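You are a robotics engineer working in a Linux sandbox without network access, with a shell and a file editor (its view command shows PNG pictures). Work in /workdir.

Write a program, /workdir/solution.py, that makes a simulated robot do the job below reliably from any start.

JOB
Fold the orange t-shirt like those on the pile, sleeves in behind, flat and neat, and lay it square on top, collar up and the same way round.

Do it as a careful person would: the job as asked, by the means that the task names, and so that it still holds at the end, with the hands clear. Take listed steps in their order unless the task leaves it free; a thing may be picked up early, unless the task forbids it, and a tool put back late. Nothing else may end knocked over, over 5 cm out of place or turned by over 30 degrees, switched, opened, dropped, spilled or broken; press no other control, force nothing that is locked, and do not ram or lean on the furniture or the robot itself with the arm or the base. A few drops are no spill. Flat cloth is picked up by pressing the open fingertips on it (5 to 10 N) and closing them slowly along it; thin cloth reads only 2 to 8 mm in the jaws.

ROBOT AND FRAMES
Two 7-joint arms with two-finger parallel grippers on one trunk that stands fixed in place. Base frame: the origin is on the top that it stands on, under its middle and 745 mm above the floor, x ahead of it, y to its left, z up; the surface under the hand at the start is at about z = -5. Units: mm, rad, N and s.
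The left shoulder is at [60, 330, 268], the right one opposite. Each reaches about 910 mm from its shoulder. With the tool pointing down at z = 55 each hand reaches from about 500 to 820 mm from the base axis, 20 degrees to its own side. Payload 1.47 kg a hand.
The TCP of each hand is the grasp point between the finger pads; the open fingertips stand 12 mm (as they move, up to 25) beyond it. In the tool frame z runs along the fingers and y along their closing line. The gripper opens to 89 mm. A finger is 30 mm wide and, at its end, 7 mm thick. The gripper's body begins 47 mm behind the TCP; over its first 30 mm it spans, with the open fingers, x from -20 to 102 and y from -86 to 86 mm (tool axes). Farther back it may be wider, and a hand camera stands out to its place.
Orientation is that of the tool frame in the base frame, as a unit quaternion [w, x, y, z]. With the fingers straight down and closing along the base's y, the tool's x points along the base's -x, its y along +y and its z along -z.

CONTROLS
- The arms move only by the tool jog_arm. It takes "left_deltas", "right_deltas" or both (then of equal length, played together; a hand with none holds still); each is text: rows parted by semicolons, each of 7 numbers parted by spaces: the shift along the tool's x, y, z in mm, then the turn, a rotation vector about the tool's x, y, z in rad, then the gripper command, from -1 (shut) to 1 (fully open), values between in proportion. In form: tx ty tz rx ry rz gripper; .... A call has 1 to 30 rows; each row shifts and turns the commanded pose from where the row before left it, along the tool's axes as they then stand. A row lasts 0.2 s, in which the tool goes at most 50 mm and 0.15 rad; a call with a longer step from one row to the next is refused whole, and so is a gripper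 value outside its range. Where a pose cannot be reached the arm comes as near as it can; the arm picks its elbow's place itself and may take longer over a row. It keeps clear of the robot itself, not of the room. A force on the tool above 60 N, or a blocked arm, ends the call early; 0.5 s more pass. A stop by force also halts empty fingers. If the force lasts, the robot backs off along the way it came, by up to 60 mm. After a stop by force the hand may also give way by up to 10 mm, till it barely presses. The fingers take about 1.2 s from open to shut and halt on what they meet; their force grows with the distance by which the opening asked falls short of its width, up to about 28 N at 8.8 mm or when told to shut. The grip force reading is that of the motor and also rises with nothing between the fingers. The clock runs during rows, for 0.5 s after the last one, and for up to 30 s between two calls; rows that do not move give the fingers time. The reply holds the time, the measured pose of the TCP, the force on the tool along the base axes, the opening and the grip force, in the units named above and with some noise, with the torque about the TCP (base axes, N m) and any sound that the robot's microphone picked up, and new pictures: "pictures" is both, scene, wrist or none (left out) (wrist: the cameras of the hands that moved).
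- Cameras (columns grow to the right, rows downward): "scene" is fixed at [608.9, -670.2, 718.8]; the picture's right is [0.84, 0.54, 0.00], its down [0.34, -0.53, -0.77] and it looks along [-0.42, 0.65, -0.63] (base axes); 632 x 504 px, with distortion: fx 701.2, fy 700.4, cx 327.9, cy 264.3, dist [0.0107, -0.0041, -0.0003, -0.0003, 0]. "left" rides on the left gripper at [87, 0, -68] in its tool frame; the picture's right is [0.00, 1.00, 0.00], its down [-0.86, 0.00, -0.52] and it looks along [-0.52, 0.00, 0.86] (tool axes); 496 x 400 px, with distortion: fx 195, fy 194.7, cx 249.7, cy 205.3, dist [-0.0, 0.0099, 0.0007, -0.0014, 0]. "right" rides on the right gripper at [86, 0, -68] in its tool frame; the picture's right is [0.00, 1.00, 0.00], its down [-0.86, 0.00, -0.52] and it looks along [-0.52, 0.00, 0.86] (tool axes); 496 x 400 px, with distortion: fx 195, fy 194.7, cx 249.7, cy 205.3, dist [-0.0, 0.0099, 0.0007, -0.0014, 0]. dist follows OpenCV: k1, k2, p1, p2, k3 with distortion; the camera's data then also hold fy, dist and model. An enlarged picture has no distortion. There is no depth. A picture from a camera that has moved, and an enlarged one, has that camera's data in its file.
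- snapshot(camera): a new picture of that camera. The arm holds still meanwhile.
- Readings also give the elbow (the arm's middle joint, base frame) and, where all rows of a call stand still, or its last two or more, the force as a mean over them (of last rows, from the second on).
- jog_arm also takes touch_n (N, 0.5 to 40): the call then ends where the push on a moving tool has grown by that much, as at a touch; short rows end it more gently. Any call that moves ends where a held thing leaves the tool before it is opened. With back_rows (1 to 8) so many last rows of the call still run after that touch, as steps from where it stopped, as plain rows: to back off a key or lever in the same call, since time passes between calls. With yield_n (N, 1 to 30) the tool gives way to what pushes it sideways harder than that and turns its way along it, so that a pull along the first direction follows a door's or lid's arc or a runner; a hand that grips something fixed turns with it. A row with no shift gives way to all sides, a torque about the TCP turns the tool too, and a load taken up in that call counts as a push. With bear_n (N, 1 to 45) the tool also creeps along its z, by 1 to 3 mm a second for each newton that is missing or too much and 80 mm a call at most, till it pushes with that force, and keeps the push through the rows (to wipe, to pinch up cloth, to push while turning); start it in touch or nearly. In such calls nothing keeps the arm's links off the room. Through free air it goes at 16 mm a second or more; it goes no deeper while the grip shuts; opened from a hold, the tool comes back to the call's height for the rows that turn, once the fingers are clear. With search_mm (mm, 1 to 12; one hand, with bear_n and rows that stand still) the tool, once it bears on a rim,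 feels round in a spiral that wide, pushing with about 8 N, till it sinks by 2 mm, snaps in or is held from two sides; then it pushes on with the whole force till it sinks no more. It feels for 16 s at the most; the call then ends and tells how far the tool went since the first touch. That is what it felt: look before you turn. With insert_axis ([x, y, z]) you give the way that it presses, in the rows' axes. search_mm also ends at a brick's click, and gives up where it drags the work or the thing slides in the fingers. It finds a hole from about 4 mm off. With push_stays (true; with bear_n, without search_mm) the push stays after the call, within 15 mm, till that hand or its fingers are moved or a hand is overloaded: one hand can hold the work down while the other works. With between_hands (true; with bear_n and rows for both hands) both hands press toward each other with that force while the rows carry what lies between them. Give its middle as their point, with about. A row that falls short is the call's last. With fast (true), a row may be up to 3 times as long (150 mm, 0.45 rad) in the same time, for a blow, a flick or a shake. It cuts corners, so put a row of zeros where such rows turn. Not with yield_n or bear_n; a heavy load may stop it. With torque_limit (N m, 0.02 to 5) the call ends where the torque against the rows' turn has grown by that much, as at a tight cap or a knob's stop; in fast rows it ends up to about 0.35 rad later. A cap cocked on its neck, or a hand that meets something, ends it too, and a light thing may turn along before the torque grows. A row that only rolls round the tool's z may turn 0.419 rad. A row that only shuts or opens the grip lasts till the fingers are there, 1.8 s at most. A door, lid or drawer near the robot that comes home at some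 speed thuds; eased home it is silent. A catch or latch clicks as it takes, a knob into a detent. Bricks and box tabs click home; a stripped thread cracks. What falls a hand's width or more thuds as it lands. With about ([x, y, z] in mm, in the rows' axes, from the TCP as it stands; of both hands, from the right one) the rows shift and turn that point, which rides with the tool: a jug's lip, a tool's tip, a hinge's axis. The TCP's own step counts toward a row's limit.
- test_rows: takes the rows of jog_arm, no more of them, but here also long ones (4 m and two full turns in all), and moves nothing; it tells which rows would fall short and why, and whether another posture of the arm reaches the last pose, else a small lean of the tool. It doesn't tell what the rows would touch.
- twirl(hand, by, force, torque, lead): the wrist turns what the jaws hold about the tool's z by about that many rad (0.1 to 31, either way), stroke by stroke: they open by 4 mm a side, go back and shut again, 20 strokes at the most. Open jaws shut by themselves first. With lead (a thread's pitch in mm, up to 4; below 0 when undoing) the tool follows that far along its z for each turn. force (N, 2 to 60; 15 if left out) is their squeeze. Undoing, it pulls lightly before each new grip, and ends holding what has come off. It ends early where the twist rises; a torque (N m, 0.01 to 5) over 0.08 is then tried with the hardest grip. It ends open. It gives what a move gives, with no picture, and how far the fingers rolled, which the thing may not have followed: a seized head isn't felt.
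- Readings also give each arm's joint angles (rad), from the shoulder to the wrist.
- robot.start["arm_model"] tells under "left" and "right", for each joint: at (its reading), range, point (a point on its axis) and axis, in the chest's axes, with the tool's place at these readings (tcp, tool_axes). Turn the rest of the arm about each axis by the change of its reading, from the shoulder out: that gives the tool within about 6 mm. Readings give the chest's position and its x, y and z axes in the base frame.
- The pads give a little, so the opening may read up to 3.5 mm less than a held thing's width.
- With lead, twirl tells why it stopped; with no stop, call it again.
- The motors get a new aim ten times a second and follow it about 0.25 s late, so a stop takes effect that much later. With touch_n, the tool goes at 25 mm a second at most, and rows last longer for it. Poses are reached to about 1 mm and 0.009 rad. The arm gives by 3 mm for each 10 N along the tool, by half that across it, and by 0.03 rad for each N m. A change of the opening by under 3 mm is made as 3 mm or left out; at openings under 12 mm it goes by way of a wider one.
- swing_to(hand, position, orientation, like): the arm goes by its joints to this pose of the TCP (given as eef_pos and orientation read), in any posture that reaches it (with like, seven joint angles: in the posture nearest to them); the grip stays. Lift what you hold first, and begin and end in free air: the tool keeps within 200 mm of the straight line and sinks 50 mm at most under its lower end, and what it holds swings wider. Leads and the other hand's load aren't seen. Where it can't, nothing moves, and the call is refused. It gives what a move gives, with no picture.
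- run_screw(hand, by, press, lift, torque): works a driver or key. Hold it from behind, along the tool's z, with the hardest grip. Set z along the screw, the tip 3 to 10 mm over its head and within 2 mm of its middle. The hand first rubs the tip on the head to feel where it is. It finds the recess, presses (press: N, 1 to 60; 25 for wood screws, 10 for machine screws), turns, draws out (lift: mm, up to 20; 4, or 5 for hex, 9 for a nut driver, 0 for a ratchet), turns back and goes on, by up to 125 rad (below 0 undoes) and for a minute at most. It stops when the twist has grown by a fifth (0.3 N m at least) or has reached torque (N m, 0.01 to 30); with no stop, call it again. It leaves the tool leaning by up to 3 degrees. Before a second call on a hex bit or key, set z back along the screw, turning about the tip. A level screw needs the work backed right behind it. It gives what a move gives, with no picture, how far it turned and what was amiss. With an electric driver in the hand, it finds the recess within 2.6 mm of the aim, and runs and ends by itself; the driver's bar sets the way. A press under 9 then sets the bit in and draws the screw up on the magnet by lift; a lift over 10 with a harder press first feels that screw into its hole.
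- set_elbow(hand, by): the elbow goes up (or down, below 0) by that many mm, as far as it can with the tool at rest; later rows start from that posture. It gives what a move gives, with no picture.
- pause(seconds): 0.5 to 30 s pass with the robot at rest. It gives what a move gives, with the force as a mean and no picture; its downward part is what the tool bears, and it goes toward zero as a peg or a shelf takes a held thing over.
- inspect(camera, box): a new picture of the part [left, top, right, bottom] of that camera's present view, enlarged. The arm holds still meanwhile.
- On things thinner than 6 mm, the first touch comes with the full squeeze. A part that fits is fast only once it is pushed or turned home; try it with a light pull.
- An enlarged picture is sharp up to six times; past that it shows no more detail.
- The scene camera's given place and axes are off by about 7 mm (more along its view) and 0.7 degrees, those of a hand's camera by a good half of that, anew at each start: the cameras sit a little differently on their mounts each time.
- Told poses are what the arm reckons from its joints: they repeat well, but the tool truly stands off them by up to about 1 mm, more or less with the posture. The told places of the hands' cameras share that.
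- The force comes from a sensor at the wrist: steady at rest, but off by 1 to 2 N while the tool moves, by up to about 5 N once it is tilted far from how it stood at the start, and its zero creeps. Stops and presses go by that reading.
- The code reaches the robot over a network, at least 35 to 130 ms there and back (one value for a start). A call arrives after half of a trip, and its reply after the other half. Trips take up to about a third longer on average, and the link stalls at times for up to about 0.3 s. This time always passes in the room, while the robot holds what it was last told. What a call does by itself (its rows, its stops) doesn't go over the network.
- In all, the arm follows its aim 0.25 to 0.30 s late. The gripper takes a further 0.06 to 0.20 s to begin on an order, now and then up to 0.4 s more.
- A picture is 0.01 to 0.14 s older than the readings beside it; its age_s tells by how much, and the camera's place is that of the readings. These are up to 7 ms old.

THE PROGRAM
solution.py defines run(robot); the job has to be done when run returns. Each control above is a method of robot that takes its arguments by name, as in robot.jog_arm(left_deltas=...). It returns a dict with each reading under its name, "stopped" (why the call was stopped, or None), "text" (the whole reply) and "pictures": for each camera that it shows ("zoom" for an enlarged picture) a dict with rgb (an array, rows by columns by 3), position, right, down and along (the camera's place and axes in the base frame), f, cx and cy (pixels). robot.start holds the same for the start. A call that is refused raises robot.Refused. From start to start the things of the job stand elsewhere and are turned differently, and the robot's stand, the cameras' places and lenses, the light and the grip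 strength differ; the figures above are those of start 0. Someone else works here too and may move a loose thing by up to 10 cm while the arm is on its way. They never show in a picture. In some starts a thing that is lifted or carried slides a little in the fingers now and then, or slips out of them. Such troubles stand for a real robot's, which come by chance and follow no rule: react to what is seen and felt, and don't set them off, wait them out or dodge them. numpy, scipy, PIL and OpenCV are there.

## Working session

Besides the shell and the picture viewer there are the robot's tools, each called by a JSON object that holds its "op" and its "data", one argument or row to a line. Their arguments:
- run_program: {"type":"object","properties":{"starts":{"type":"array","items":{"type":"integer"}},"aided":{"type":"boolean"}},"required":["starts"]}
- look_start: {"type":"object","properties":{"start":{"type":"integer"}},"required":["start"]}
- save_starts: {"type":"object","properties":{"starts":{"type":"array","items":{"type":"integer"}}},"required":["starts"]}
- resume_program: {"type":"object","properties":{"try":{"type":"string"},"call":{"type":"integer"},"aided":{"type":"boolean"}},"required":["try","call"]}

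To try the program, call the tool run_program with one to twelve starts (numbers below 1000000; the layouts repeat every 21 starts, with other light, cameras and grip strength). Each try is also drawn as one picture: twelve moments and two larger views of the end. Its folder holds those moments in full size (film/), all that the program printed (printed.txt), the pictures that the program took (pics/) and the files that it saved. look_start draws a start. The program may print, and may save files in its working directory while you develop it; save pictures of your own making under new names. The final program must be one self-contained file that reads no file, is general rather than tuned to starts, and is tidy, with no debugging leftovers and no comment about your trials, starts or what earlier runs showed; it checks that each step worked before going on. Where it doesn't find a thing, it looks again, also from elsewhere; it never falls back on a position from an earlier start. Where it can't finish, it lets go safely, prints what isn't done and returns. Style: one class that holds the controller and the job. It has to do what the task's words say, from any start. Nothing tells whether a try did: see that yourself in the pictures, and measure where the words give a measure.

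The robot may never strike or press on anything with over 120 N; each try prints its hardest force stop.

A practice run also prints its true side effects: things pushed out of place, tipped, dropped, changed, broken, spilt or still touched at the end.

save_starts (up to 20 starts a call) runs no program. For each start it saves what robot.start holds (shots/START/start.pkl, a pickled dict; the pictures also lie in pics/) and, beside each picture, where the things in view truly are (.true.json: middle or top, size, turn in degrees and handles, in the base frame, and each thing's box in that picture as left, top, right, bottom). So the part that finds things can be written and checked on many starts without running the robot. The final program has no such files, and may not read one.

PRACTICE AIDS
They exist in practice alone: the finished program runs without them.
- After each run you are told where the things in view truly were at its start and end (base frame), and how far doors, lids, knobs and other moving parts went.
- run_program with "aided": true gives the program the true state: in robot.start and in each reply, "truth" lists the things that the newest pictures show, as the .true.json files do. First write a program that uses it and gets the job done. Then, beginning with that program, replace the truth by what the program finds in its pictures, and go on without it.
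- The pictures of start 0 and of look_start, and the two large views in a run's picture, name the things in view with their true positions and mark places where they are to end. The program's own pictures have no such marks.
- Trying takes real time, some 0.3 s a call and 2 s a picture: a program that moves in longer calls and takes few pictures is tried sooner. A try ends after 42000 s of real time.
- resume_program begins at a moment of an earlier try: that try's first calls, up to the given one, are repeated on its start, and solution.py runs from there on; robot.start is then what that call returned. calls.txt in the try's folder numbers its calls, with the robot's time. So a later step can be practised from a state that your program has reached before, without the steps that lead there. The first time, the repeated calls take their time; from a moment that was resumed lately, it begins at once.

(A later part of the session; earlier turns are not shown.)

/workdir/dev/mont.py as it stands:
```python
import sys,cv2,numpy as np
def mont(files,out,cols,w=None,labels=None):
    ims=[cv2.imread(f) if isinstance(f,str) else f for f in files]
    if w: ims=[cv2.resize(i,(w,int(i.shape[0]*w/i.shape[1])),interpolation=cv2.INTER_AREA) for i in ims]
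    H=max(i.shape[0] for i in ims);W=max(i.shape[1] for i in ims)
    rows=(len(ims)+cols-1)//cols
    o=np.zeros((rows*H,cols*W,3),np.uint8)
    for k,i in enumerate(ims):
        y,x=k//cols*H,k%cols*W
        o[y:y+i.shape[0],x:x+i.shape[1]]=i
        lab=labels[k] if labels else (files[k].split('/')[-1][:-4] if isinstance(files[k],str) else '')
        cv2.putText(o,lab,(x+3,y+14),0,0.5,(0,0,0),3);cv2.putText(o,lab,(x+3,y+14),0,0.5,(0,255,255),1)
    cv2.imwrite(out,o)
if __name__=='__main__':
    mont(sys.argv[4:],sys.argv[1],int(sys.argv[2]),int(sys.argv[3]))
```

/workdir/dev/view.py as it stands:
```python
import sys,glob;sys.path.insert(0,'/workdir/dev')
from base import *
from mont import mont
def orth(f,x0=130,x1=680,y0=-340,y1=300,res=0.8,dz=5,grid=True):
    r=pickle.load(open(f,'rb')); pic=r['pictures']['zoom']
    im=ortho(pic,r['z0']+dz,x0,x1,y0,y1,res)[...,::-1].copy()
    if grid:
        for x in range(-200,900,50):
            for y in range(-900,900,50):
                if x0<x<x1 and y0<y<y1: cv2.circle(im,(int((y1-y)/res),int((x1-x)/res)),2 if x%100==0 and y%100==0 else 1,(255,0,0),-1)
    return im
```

```bash
cd /workdir && cat runs/019_start37/solution.py; echo -------; sed -n '/b_flat/,$p' runs/011_start0/solution.py; echo ------; cat runs/014_start0/solution.py; echo -----; cat runs/018_start0/solution.py; python3 - <<'E'
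import sys;sys.path.insert(0,'dev')
from view import *
fs=['runs/019_start37/laid.pkl','runs/019_start37/a_sleeves.pkl','runs/019_start37/b_flat0.pkl','runs/011_start0/c_side1.pkl','runs/011_start0/c_side-1.pkl','runs/014_start0/d_cross.pkl']
mont([orth(f,res=1.2) for f in fs],'dev/m.png',3)
E
```

```text
import sys,os
sys.path.insert(0,'/workdir/dev')
from core import *
def run(robot):
    try: go(Core(robot),robot)
    except Abort: pass
def go(b,robot):
    fake=getattr(robot,"fake",lambda *a:0) if type(robot).__name__=="Mock" else (lambda *a:0)
    n=int(os.getcwd().split("start")[-1])
    k=[0,4,9,16,21,25,30,37,42,46,51,58].index(n)
    t=truth(robot.start); c=np.array(t["centre"]); b.z0=z0=t["own_corners"][3][2]-2
    g=np.array(t["corners"][2]); d=unit((c-g)[:2]); g[:2]+=d*12
    yaw=wrap(ang(d))
    b.swing("left",W([380,300,330],yaw=-0.6,tilt=(0,0)))
    b.swing("right",W(g,100,yaw))
    b.pinch({"right":(g[:2],yaw)},op=32,low=6)
    r=b.move(right=[W(z=200),W([400,60,500]),W([400,160,420]),W([400,-60,130]),W([400,-230,50])],left=[W(),W([400,430,330]),W(),W(),W()]); b.log("laid")
    fake([[490,-247,0],[535,50,0],[400,197,1],[251,-238,6]],[300,-37,0])
    r=b.top("left",[400,90],"laid",park=False,half=260,H=400)
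    own=np.array(truth(r)["own_corners"])
    p=own[2][:2]; d=unit(b.pose("right")[0][:2]-p)
    b.pinch({"left":(p+d*12,wrap(ang(d),-1.0))},op=32,low=3)
    r=b.move(left=[W(z=150),W([600,195,400],yaw=-1.57,tilt=(0,0))],right=[W(z=150),W([600,-195,400],yaw=1.57,tilt=(0,0))]); b.log("spread")
    r=b.move(**{h:[W([620,SIDE[h]*202,360]),W([370,SIDE[h]*202,45]),W([250,SIDE[h]*202,z0+14]),W(grip=40),W([270,SIDE[h]*222,130])] for h in HANDS})
    fake([[490,-247,0],[535,50,0],[233,197,1],[251,-238,6]],[300,-37,0])
    r=b.top("left",[400,0],"a_sleeves")
    for it in range(3):
        own=np.array(truth(r)["own_corners"])[:,:2]
        hem=dict(zip(("right","left"),sorted(own[:2],key=lambda p:p[1])))
        e=unit(hem["left"]-hem["right"]); nrm=np.array([e[1],-e[0]]); out=nrm*(1 if it==0 else -1)
        P={h:hem[h]-out*2-e*SIDE[h]*17 for h in HANDS}
        for h in HANDS[::-1]:
            if abs(b.last[h+"_joint angles"][2] if h+"_joint angles" in b.last else 9)>0: b.swing(h,W([P[h][0],SIDE[h]*max(140,SIDE[h]*P[h][1])],150,ang(-e*SIDE[h]),(0,0),30))
        b.pinch({h:(P[h],ang(-e*SIDE[h])) for h in HANDS},op=30,low=2,force=7,tag="hem")
        w=np.linalg.norm(P["left"]-P["right"])/2
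        lift=k%3; sh=[0,-200,60][lift] if it==0 else -300
        r=b.move(**{h:[W(P[h]+out*sh,450),W([560,SIDE[h]*(w-2),450],yaw=-SIDE[h]*1.57)] for h in HANDS},pictures="wrist"); b.save(f"hang{it}",r); b.log("hang")
        lay=(k//3+it)%4
        if lay==2: b.move(**{h:[W(z=520),W(z=440),W(z=520),W(z=440),W(z=520),W(z=450)] for h in HANDS},fast=True,step=140)
        Y=lambda h:SIDE[h]*(w-1)
        if lay==3:
            b.move(**{h:[W([400,Y(h),450]),W(),W([640,Y(h),430]),W([300,Y(h),70])] for h in HANDS},fast=True,step=135,turn=.4)
            b.move(**{h:[W([180,Y(h),z0+14],tilt=(.5,0))] for h in HANDS})
        elif lay==1: b.move(**{h:[W([650,Y(h),430]),W([640,Y(h),330]),W([360,Y(h),60]),W([180,Y(h),z0+14],tilt=(.5,0))] for h in HANDS})
        else: b.move(**{h:[W([650,Y(h),420]),W([300,Y(h),70]),W([180,Y(h),z0+14],tilt=(.5,0))] for h in HANDS})
        b.move(**{h:[W(grip=26),W([165,Y(h),z0+22]),W(z=100),W([300,Y(h)*1.3,200],tilt=(0,0))] for h in HANDS})
        fake([[180,-152,0],[180,152,0],[480,245,1],[480,-245,6]],[580,0,0])
        r=b.top("left",[400,0],f"b_flat{it}")
-------
    r=b.top("left",[400,0],"b_flat")
    own=np.array(truth(r)["own_corners"])[:,:2]; neck=np.array(truth(r)["neck"])[:2]
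    mid=own[:2].mean(0); ax=unit(neck-mid); lat=np.array([-ax[1],ax[0]])
    for sd in (1,-1):
        own=np.array(truth(r)["own_corners"])[:,:2] if sd==-1 and type(robot).__name__!="Mock" else own
        hc=own[1 if (own[1]-own[0])@lat*sd>0 else 0] if sd==1 else own[1-hi]
        if sd==1:
            hi=int((own[1]-own[0])@lat>0); si=2+int((own[3]-own[2])@lat>0)
        sl=own[si if sd==1 else 5-si]
        o=lat*sd
        pts=[hc-o*10+ax*18, sl-o*12-ax*8]
        hs=("left","right") if sd==1 else ("right","left")
        spots={h:(p,wrap(ang(ax),b.az(h,p))) for h,p in zip(hs,pts)}
        ends={h:p-2*o*((p-mid)@o-88) for h,p in zip(hs,pts)}
        tl=[0.6,0.0,0.6][k//4]
        def fold(hh):
            b.pinch({h:spots[h] for h in hh},op=36,tag="side",pictures="wrist")
            b.move(**{h:arc(spots[h][0],ends[h]+o*6,z0+6,z0+16,0.36*np.linalg.norm(ends[h]-spots[h][0]),o*tl)+[W(grip=24),W(ends[h]-o*20,z0+90)] for h in hh},step=35)
        if k//4<2:
            b.move(**{h:W(spots[h][0],200,spots[h][1],(0,0),36) for h in HANDS}); fold(HANDS)
        else:
            h=hs[0]; b.move(**{h:W(pts[1],200,0,(0,0),36),OTHER[h]:W([330,-sd*400,300])})
            for i in (1,0):
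                spots[h]=(pts[i],wrap(ang(ax),b.az(h,pts[i]))); ends[h]=pts[i]-2*o*((pts[i]-mid)@o-88); fold([h])
        b.move(**{h:W(z=220,tilt=(0,0)) for h in HANDS})
        b.move(**{h:W([350,SIDE[h]*200,300],yaw=0) for h in HANDS})
        r=b.top("left",[400,0],f"c_side{sd}")
    own=np.array(truth(r)["own_corners"])[:,:2]; neck=np.array(truth(r)["neck"])[:2]
    mid=own[:2].mean(0)
    pts={h:mid+lat*SIDE[h]*72+ax*10 for h in HANDS}
    b.move(**{h:W(pts[h],120,wrap(ang(lat*SIDE[h]),b.az(h,pts[h]),2*np.pi),-lat*SIDE[h]*0.25,40) for h in HANDS})
    b.move(**{h:W(z=z0+16) for h in HANDS})
    b.move(**{h:[W()]*3+[W(grip=0)] for h in HANDS},bear_n=7,pictures="wrist"); b.log("cross")
    L=(neck-mid)@ax
    ways={}
    for h in HANDS:
        ws=arc(pts[h],pts[h]+ax*(L-28),z0+8,z0+26,140,-ax*0.5,8)
        for w_ in ws: w_[4:6]+=-lat*SIDE[h]*0.25
        ways[h]=ws+[W(grip=28),W(pts[h]+ax*L,z0+110)]
    b.move(**ways,step=40)
    b.move(**{h:W([350,SIDE[h]*200,300],yaw=0,tilt=(0,0)) for h in HANDS})
    r=b.top("left",[450,0],"d_cross",half=240)
    neck=np.array(truth(r)["neck"])[:2]
    pile=[t for t in pickle.load(open('/workdir/runs/piles.pkl','rb'))[n%21]]
    pc=np.array(pile[0]); pd=dirv(pile[1]); h="right"
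    b.move(left=W([330,400,300]))
    if k%2==0: g=neck-ax*12; out=ax; pdir=pd
    else: g=mid+ax*(L/2+12); out=-ax; pdir=-pd
    y=wrap(ang(lat),b.az(h,g))
    b.pinch({h:(g,y)},op=56,low=26,force=8,tag="packet",pictures="wrist")
    dy=wrap(ang(pdir)-ang(-out),0,2*np.pi); y2=y+dy
    for s_ in (-1,1):
        if abs(y2+s_*2*np.pi-b.az(h,pc))<abs(y2-b.az(h,pc)): y2+=s_*2*np.pi
    zt=pc[2]+10
    b.move(right=[W(g-out*30,z0+100),W(g-out*110,z0+270),W([400,-250,zt+250]),W(pc[:2]-pdir*90,zt+245,y2)],left=[W(),W(),W([430,130,200],yaw=-1.5,tilt=(0,-1.1)),W()],pictures="both"); b.log("carried")
    b.move(right=[W(pc[:2]-pdir*85,zt+195),W(pc[:2]+pdir*10,zt+140),W(pc[:2]+pdir*70,zt+70,tilt=-pdir*0.3),W(pc[:2]+pdir*90,zt+16,tilt=-pdir*0.5),W(grip=36),W(pc[:2]+pdir*125,zt+70)],step=35); b.log("placed")
    b.move(right=W([380,-400,300],yaw=-0.5,tilt=(0,0)))
    b.move(right=W(pc[:2]+b.radial(h,pc)*0,330,b.az(h,pc),b.radial(h,pc)*0.3,89))
    pic=b.call("snapshot",camera=h); u,v=project(pic["pictures"][h],pc)
    r=b.call("inspect",camera=h,box=[int(max(0,u-110)),int(max(0,v-100)),int(u+110),int(v+100)]); r["z0"]=zt; b.save("e_end",r); b.log("end "+str(tstr(pic)))
------
import sys,os
sys.path.insert(0,'/workdir/dev')
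from core import *
def run(robot):
    try: go(Core(robot),robot)
    except Abort: pass
def arc(p,end,z0,z1,hgt,tilt,n=6):
    return [W(p+(end-p)*(1-np.cos(t))/2,z0+(z1-z0)*t/np.pi+hgt*np.sin(t),tilt=tilt*t/np.pi) for t in np.linspace(0,np.pi,n+1)[1:]]
def go(b,robot):
    b.z0=z0=-5
    mid=np.array([160,3.]); ax=np.array([1,0.]); lat=np.array([0,1.])
    pts={h:mid+lat*SIDE[h]*66+ax*8 for h in HANDS}
    b.move(**{h:W([260,SIDE[h]*170],200,SIDE[h]*1.2,(0,0),44) for h in HANDS})
    b.move(**{h:W(pts[h],120,SIDE[h]*1.57,-lat*SIDE[h]*0.15,44) for h in HANDS})
    b.move(**{h:W(z=z0+10) for h in HANDS}); b.log("low")
    b.move(**{h:[W()]*5 for h in HANDS},bear_n=8,pictures="wrist"); b.log("pressed")
    b.move(**{h:[W(grip=0)] for h in HANDS},bear_n=8,pictures="wrist"); b.log("cross")
    ways={}
    for h in HANDS:
        ws=arc(pts[h]-ax*20,pts[h]+ax*365,z0+10,z0+28,150,-ax*0.35,8)
        for w_ in ws: w_[4:6]+=-lat*SIDE[h]*0.15
        ways[h]=[W(pts[h]-ax*20,z0+10)]+ws+[W(grip=24),W(pts[h]+ax*385,z0+28,tilt=-lat*SIDE[h]*0.15-ax*0.25),W(pts[h]+ax*430,z0+30,tilt=-lat*SIDE[h]*0.15),W(z=120)]
    b.move(**ways,step=40)
    b.move(**{h:W([400,SIDE[h]*200,300],yaw=0,tilt=(0,0)) for h in HANDS})
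    r=b.top("left",[450,0],"d_cross",half=200,H=380)
    pic=pickle.load(open("d_cross.pkl","rb"))["pictures"]["zoom"]
    im=ortho(pic,z0+15,250,640,-200,200,1).astype(float)+4
    m=np.log(im[...,0]/im[...,2])>0.6
    xs=640-np.nonzero(m[:,170:210].mean(1)>.5)[0]; x0=xs.min(); ys=200-np.nonzero(m[640-x0-30])[0]; y0=(ys.min()+ys.max())/2
    b.log(f"packet {xs.min()} {xs.max()} {ys.min()} {ys.max()}")
    h="right"; pc=np.array([241,-515,27.]); pd=dirv(np.radians(23)); zt=37
    b.move(left=W([330,400,300],tilt=(0,0)))
    g=np.array([x0+10,y0])
    b.move(right=[W(g,120,-1.57,(0,0),60),W(z=z0+10)]); b.log("low")
    b.move(right=[W()]*6,bear_n=8,pictures="wrist"); b.log("pressed")
    b.move(right=[W(grip=0)],bear_n=8,pictures="wrist"); b.log("packet")
    b.move(right=[W(g+ax*25,z0+100),W(g+ax*100,z0+180),W(g+ax*160,z0+230),W([450,-100,300],yaw=-0.8)],left=[W(),W(),W(),W([380,110,170],yaw=-1.1,tilt=(.6,-1.0))],pictures="both",step=30); b.log("hang")
    r=b.call("inspect",camera="left",box=[120,60,380,320]);b.save("hang",r)
    b.move(right=[W(pc[:2]+pd*115,zt+240,-1.57+ang(pd))],pictures="both"); b.log("carried")
    b.move(right=[W(pc[:2]+pd*110,zt+175),W(pc[:2]+pd*30,zt+135)],step=30,pictures="both");b.move(right=[W(pc[:2]-pd*45,zt+75,tilt=pd*0.2),W(pc[:2]-pd*80,zt+16,tilt=pd*0.4)],step=30,pictures="both");b.move(right=[W(grip=40),W(pc[:2]-pd*110,zt+60),W(z=200)],step=30); b.log("placed")
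    b.move(right=W([380,-450,330],yaw=-0.5,tilt=(0,0)))
    b.move(right=W(pc[:2]+b.radial(h,pc)*40,330,b.az(h,pc),b.radial(h,pc)*0.2,89))
    pic=b.call("snapshot",camera=h); u,v=project(pic["pictures"][h],pc)
    r=b.call("inspect",camera=h,box=[int(max(0,u-110)),int(max(0,v-100)),int(u+110),int(v+100)]); r["z0"]=zt; b.save("e_end",r); b.log("end "+str(tstr(pic)))
-----
import sys,os
sys.path.insert(0,'/workdir/dev')
from core import *
def run(robot):
    try: go(Core(robot),robot)
    except Abort: pass
def go(b,robot):
    b.z0=z0=-5
    J=lambda m:b.log(m+str(b.last["right_joint angles"]))
    ax=np.array([1,0.]); lat=np.array([0,1.]); x0,y0=354,-5
    h="right"; pc=np.array([241,-515,27.]); pd=dirv(np.radians(23)); zt=37
    g=np.array([x0+12,y0])
    b.swing(h,W(g,200,-1.57,(0,0),70)); J("swung")
    b.move(right=[W(z=z0+6)]); J("low")
    b.move(right=[W()]*5+[W(grip=0)],bear_n=8); J("packet")
    b.move(right=[W(g-ax*10,z0+20),W([350,-100],yaw=-1.1),W([400,-330],yaw=-0.9),W(pc[:2]+pd*190,yaw=-1.57+ang(pd))],pictures="both",step=35); J("drag")
    b.move(right=[W(pc[:2]+pd*140,zt+45,tilt=pd*0.3)],pictures="both",step=30)
    b.move(right=[W(pc[:2]+pd*30,zt+35)],step=30,pictures="wrist")
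    b.move(right=[W(pc[:2]-pd*85,zt+16,tilt=pd*0.4)],step=30,pictures="wrist"); J("down")
    b.move(right=[W(grip=50),W(pc[:2]-pd*100,zt+60),W(z=200)],step=30); J("placed")
    b.move(right=W([380,-450,330],yaw=-0.5,tilt=(0,0)))
    b.move(right=W(pc[:2]+b.radial(h,pc)*40,330,b.az(h,pc),b.radial(h,pc)*0.2,89))
    pic=b.call("snapshot",camera=h); u,v=project(pic["pictures"][h],pc)
    r=b.call("inspect",camera=h,box=[int(max(0,u-110)),int(max(0,v-100)),int(u+110),int(v+100)]); r["z0"]=zt; b.save("e_end",r); b.log("end "+str(tstr(pic)))
```

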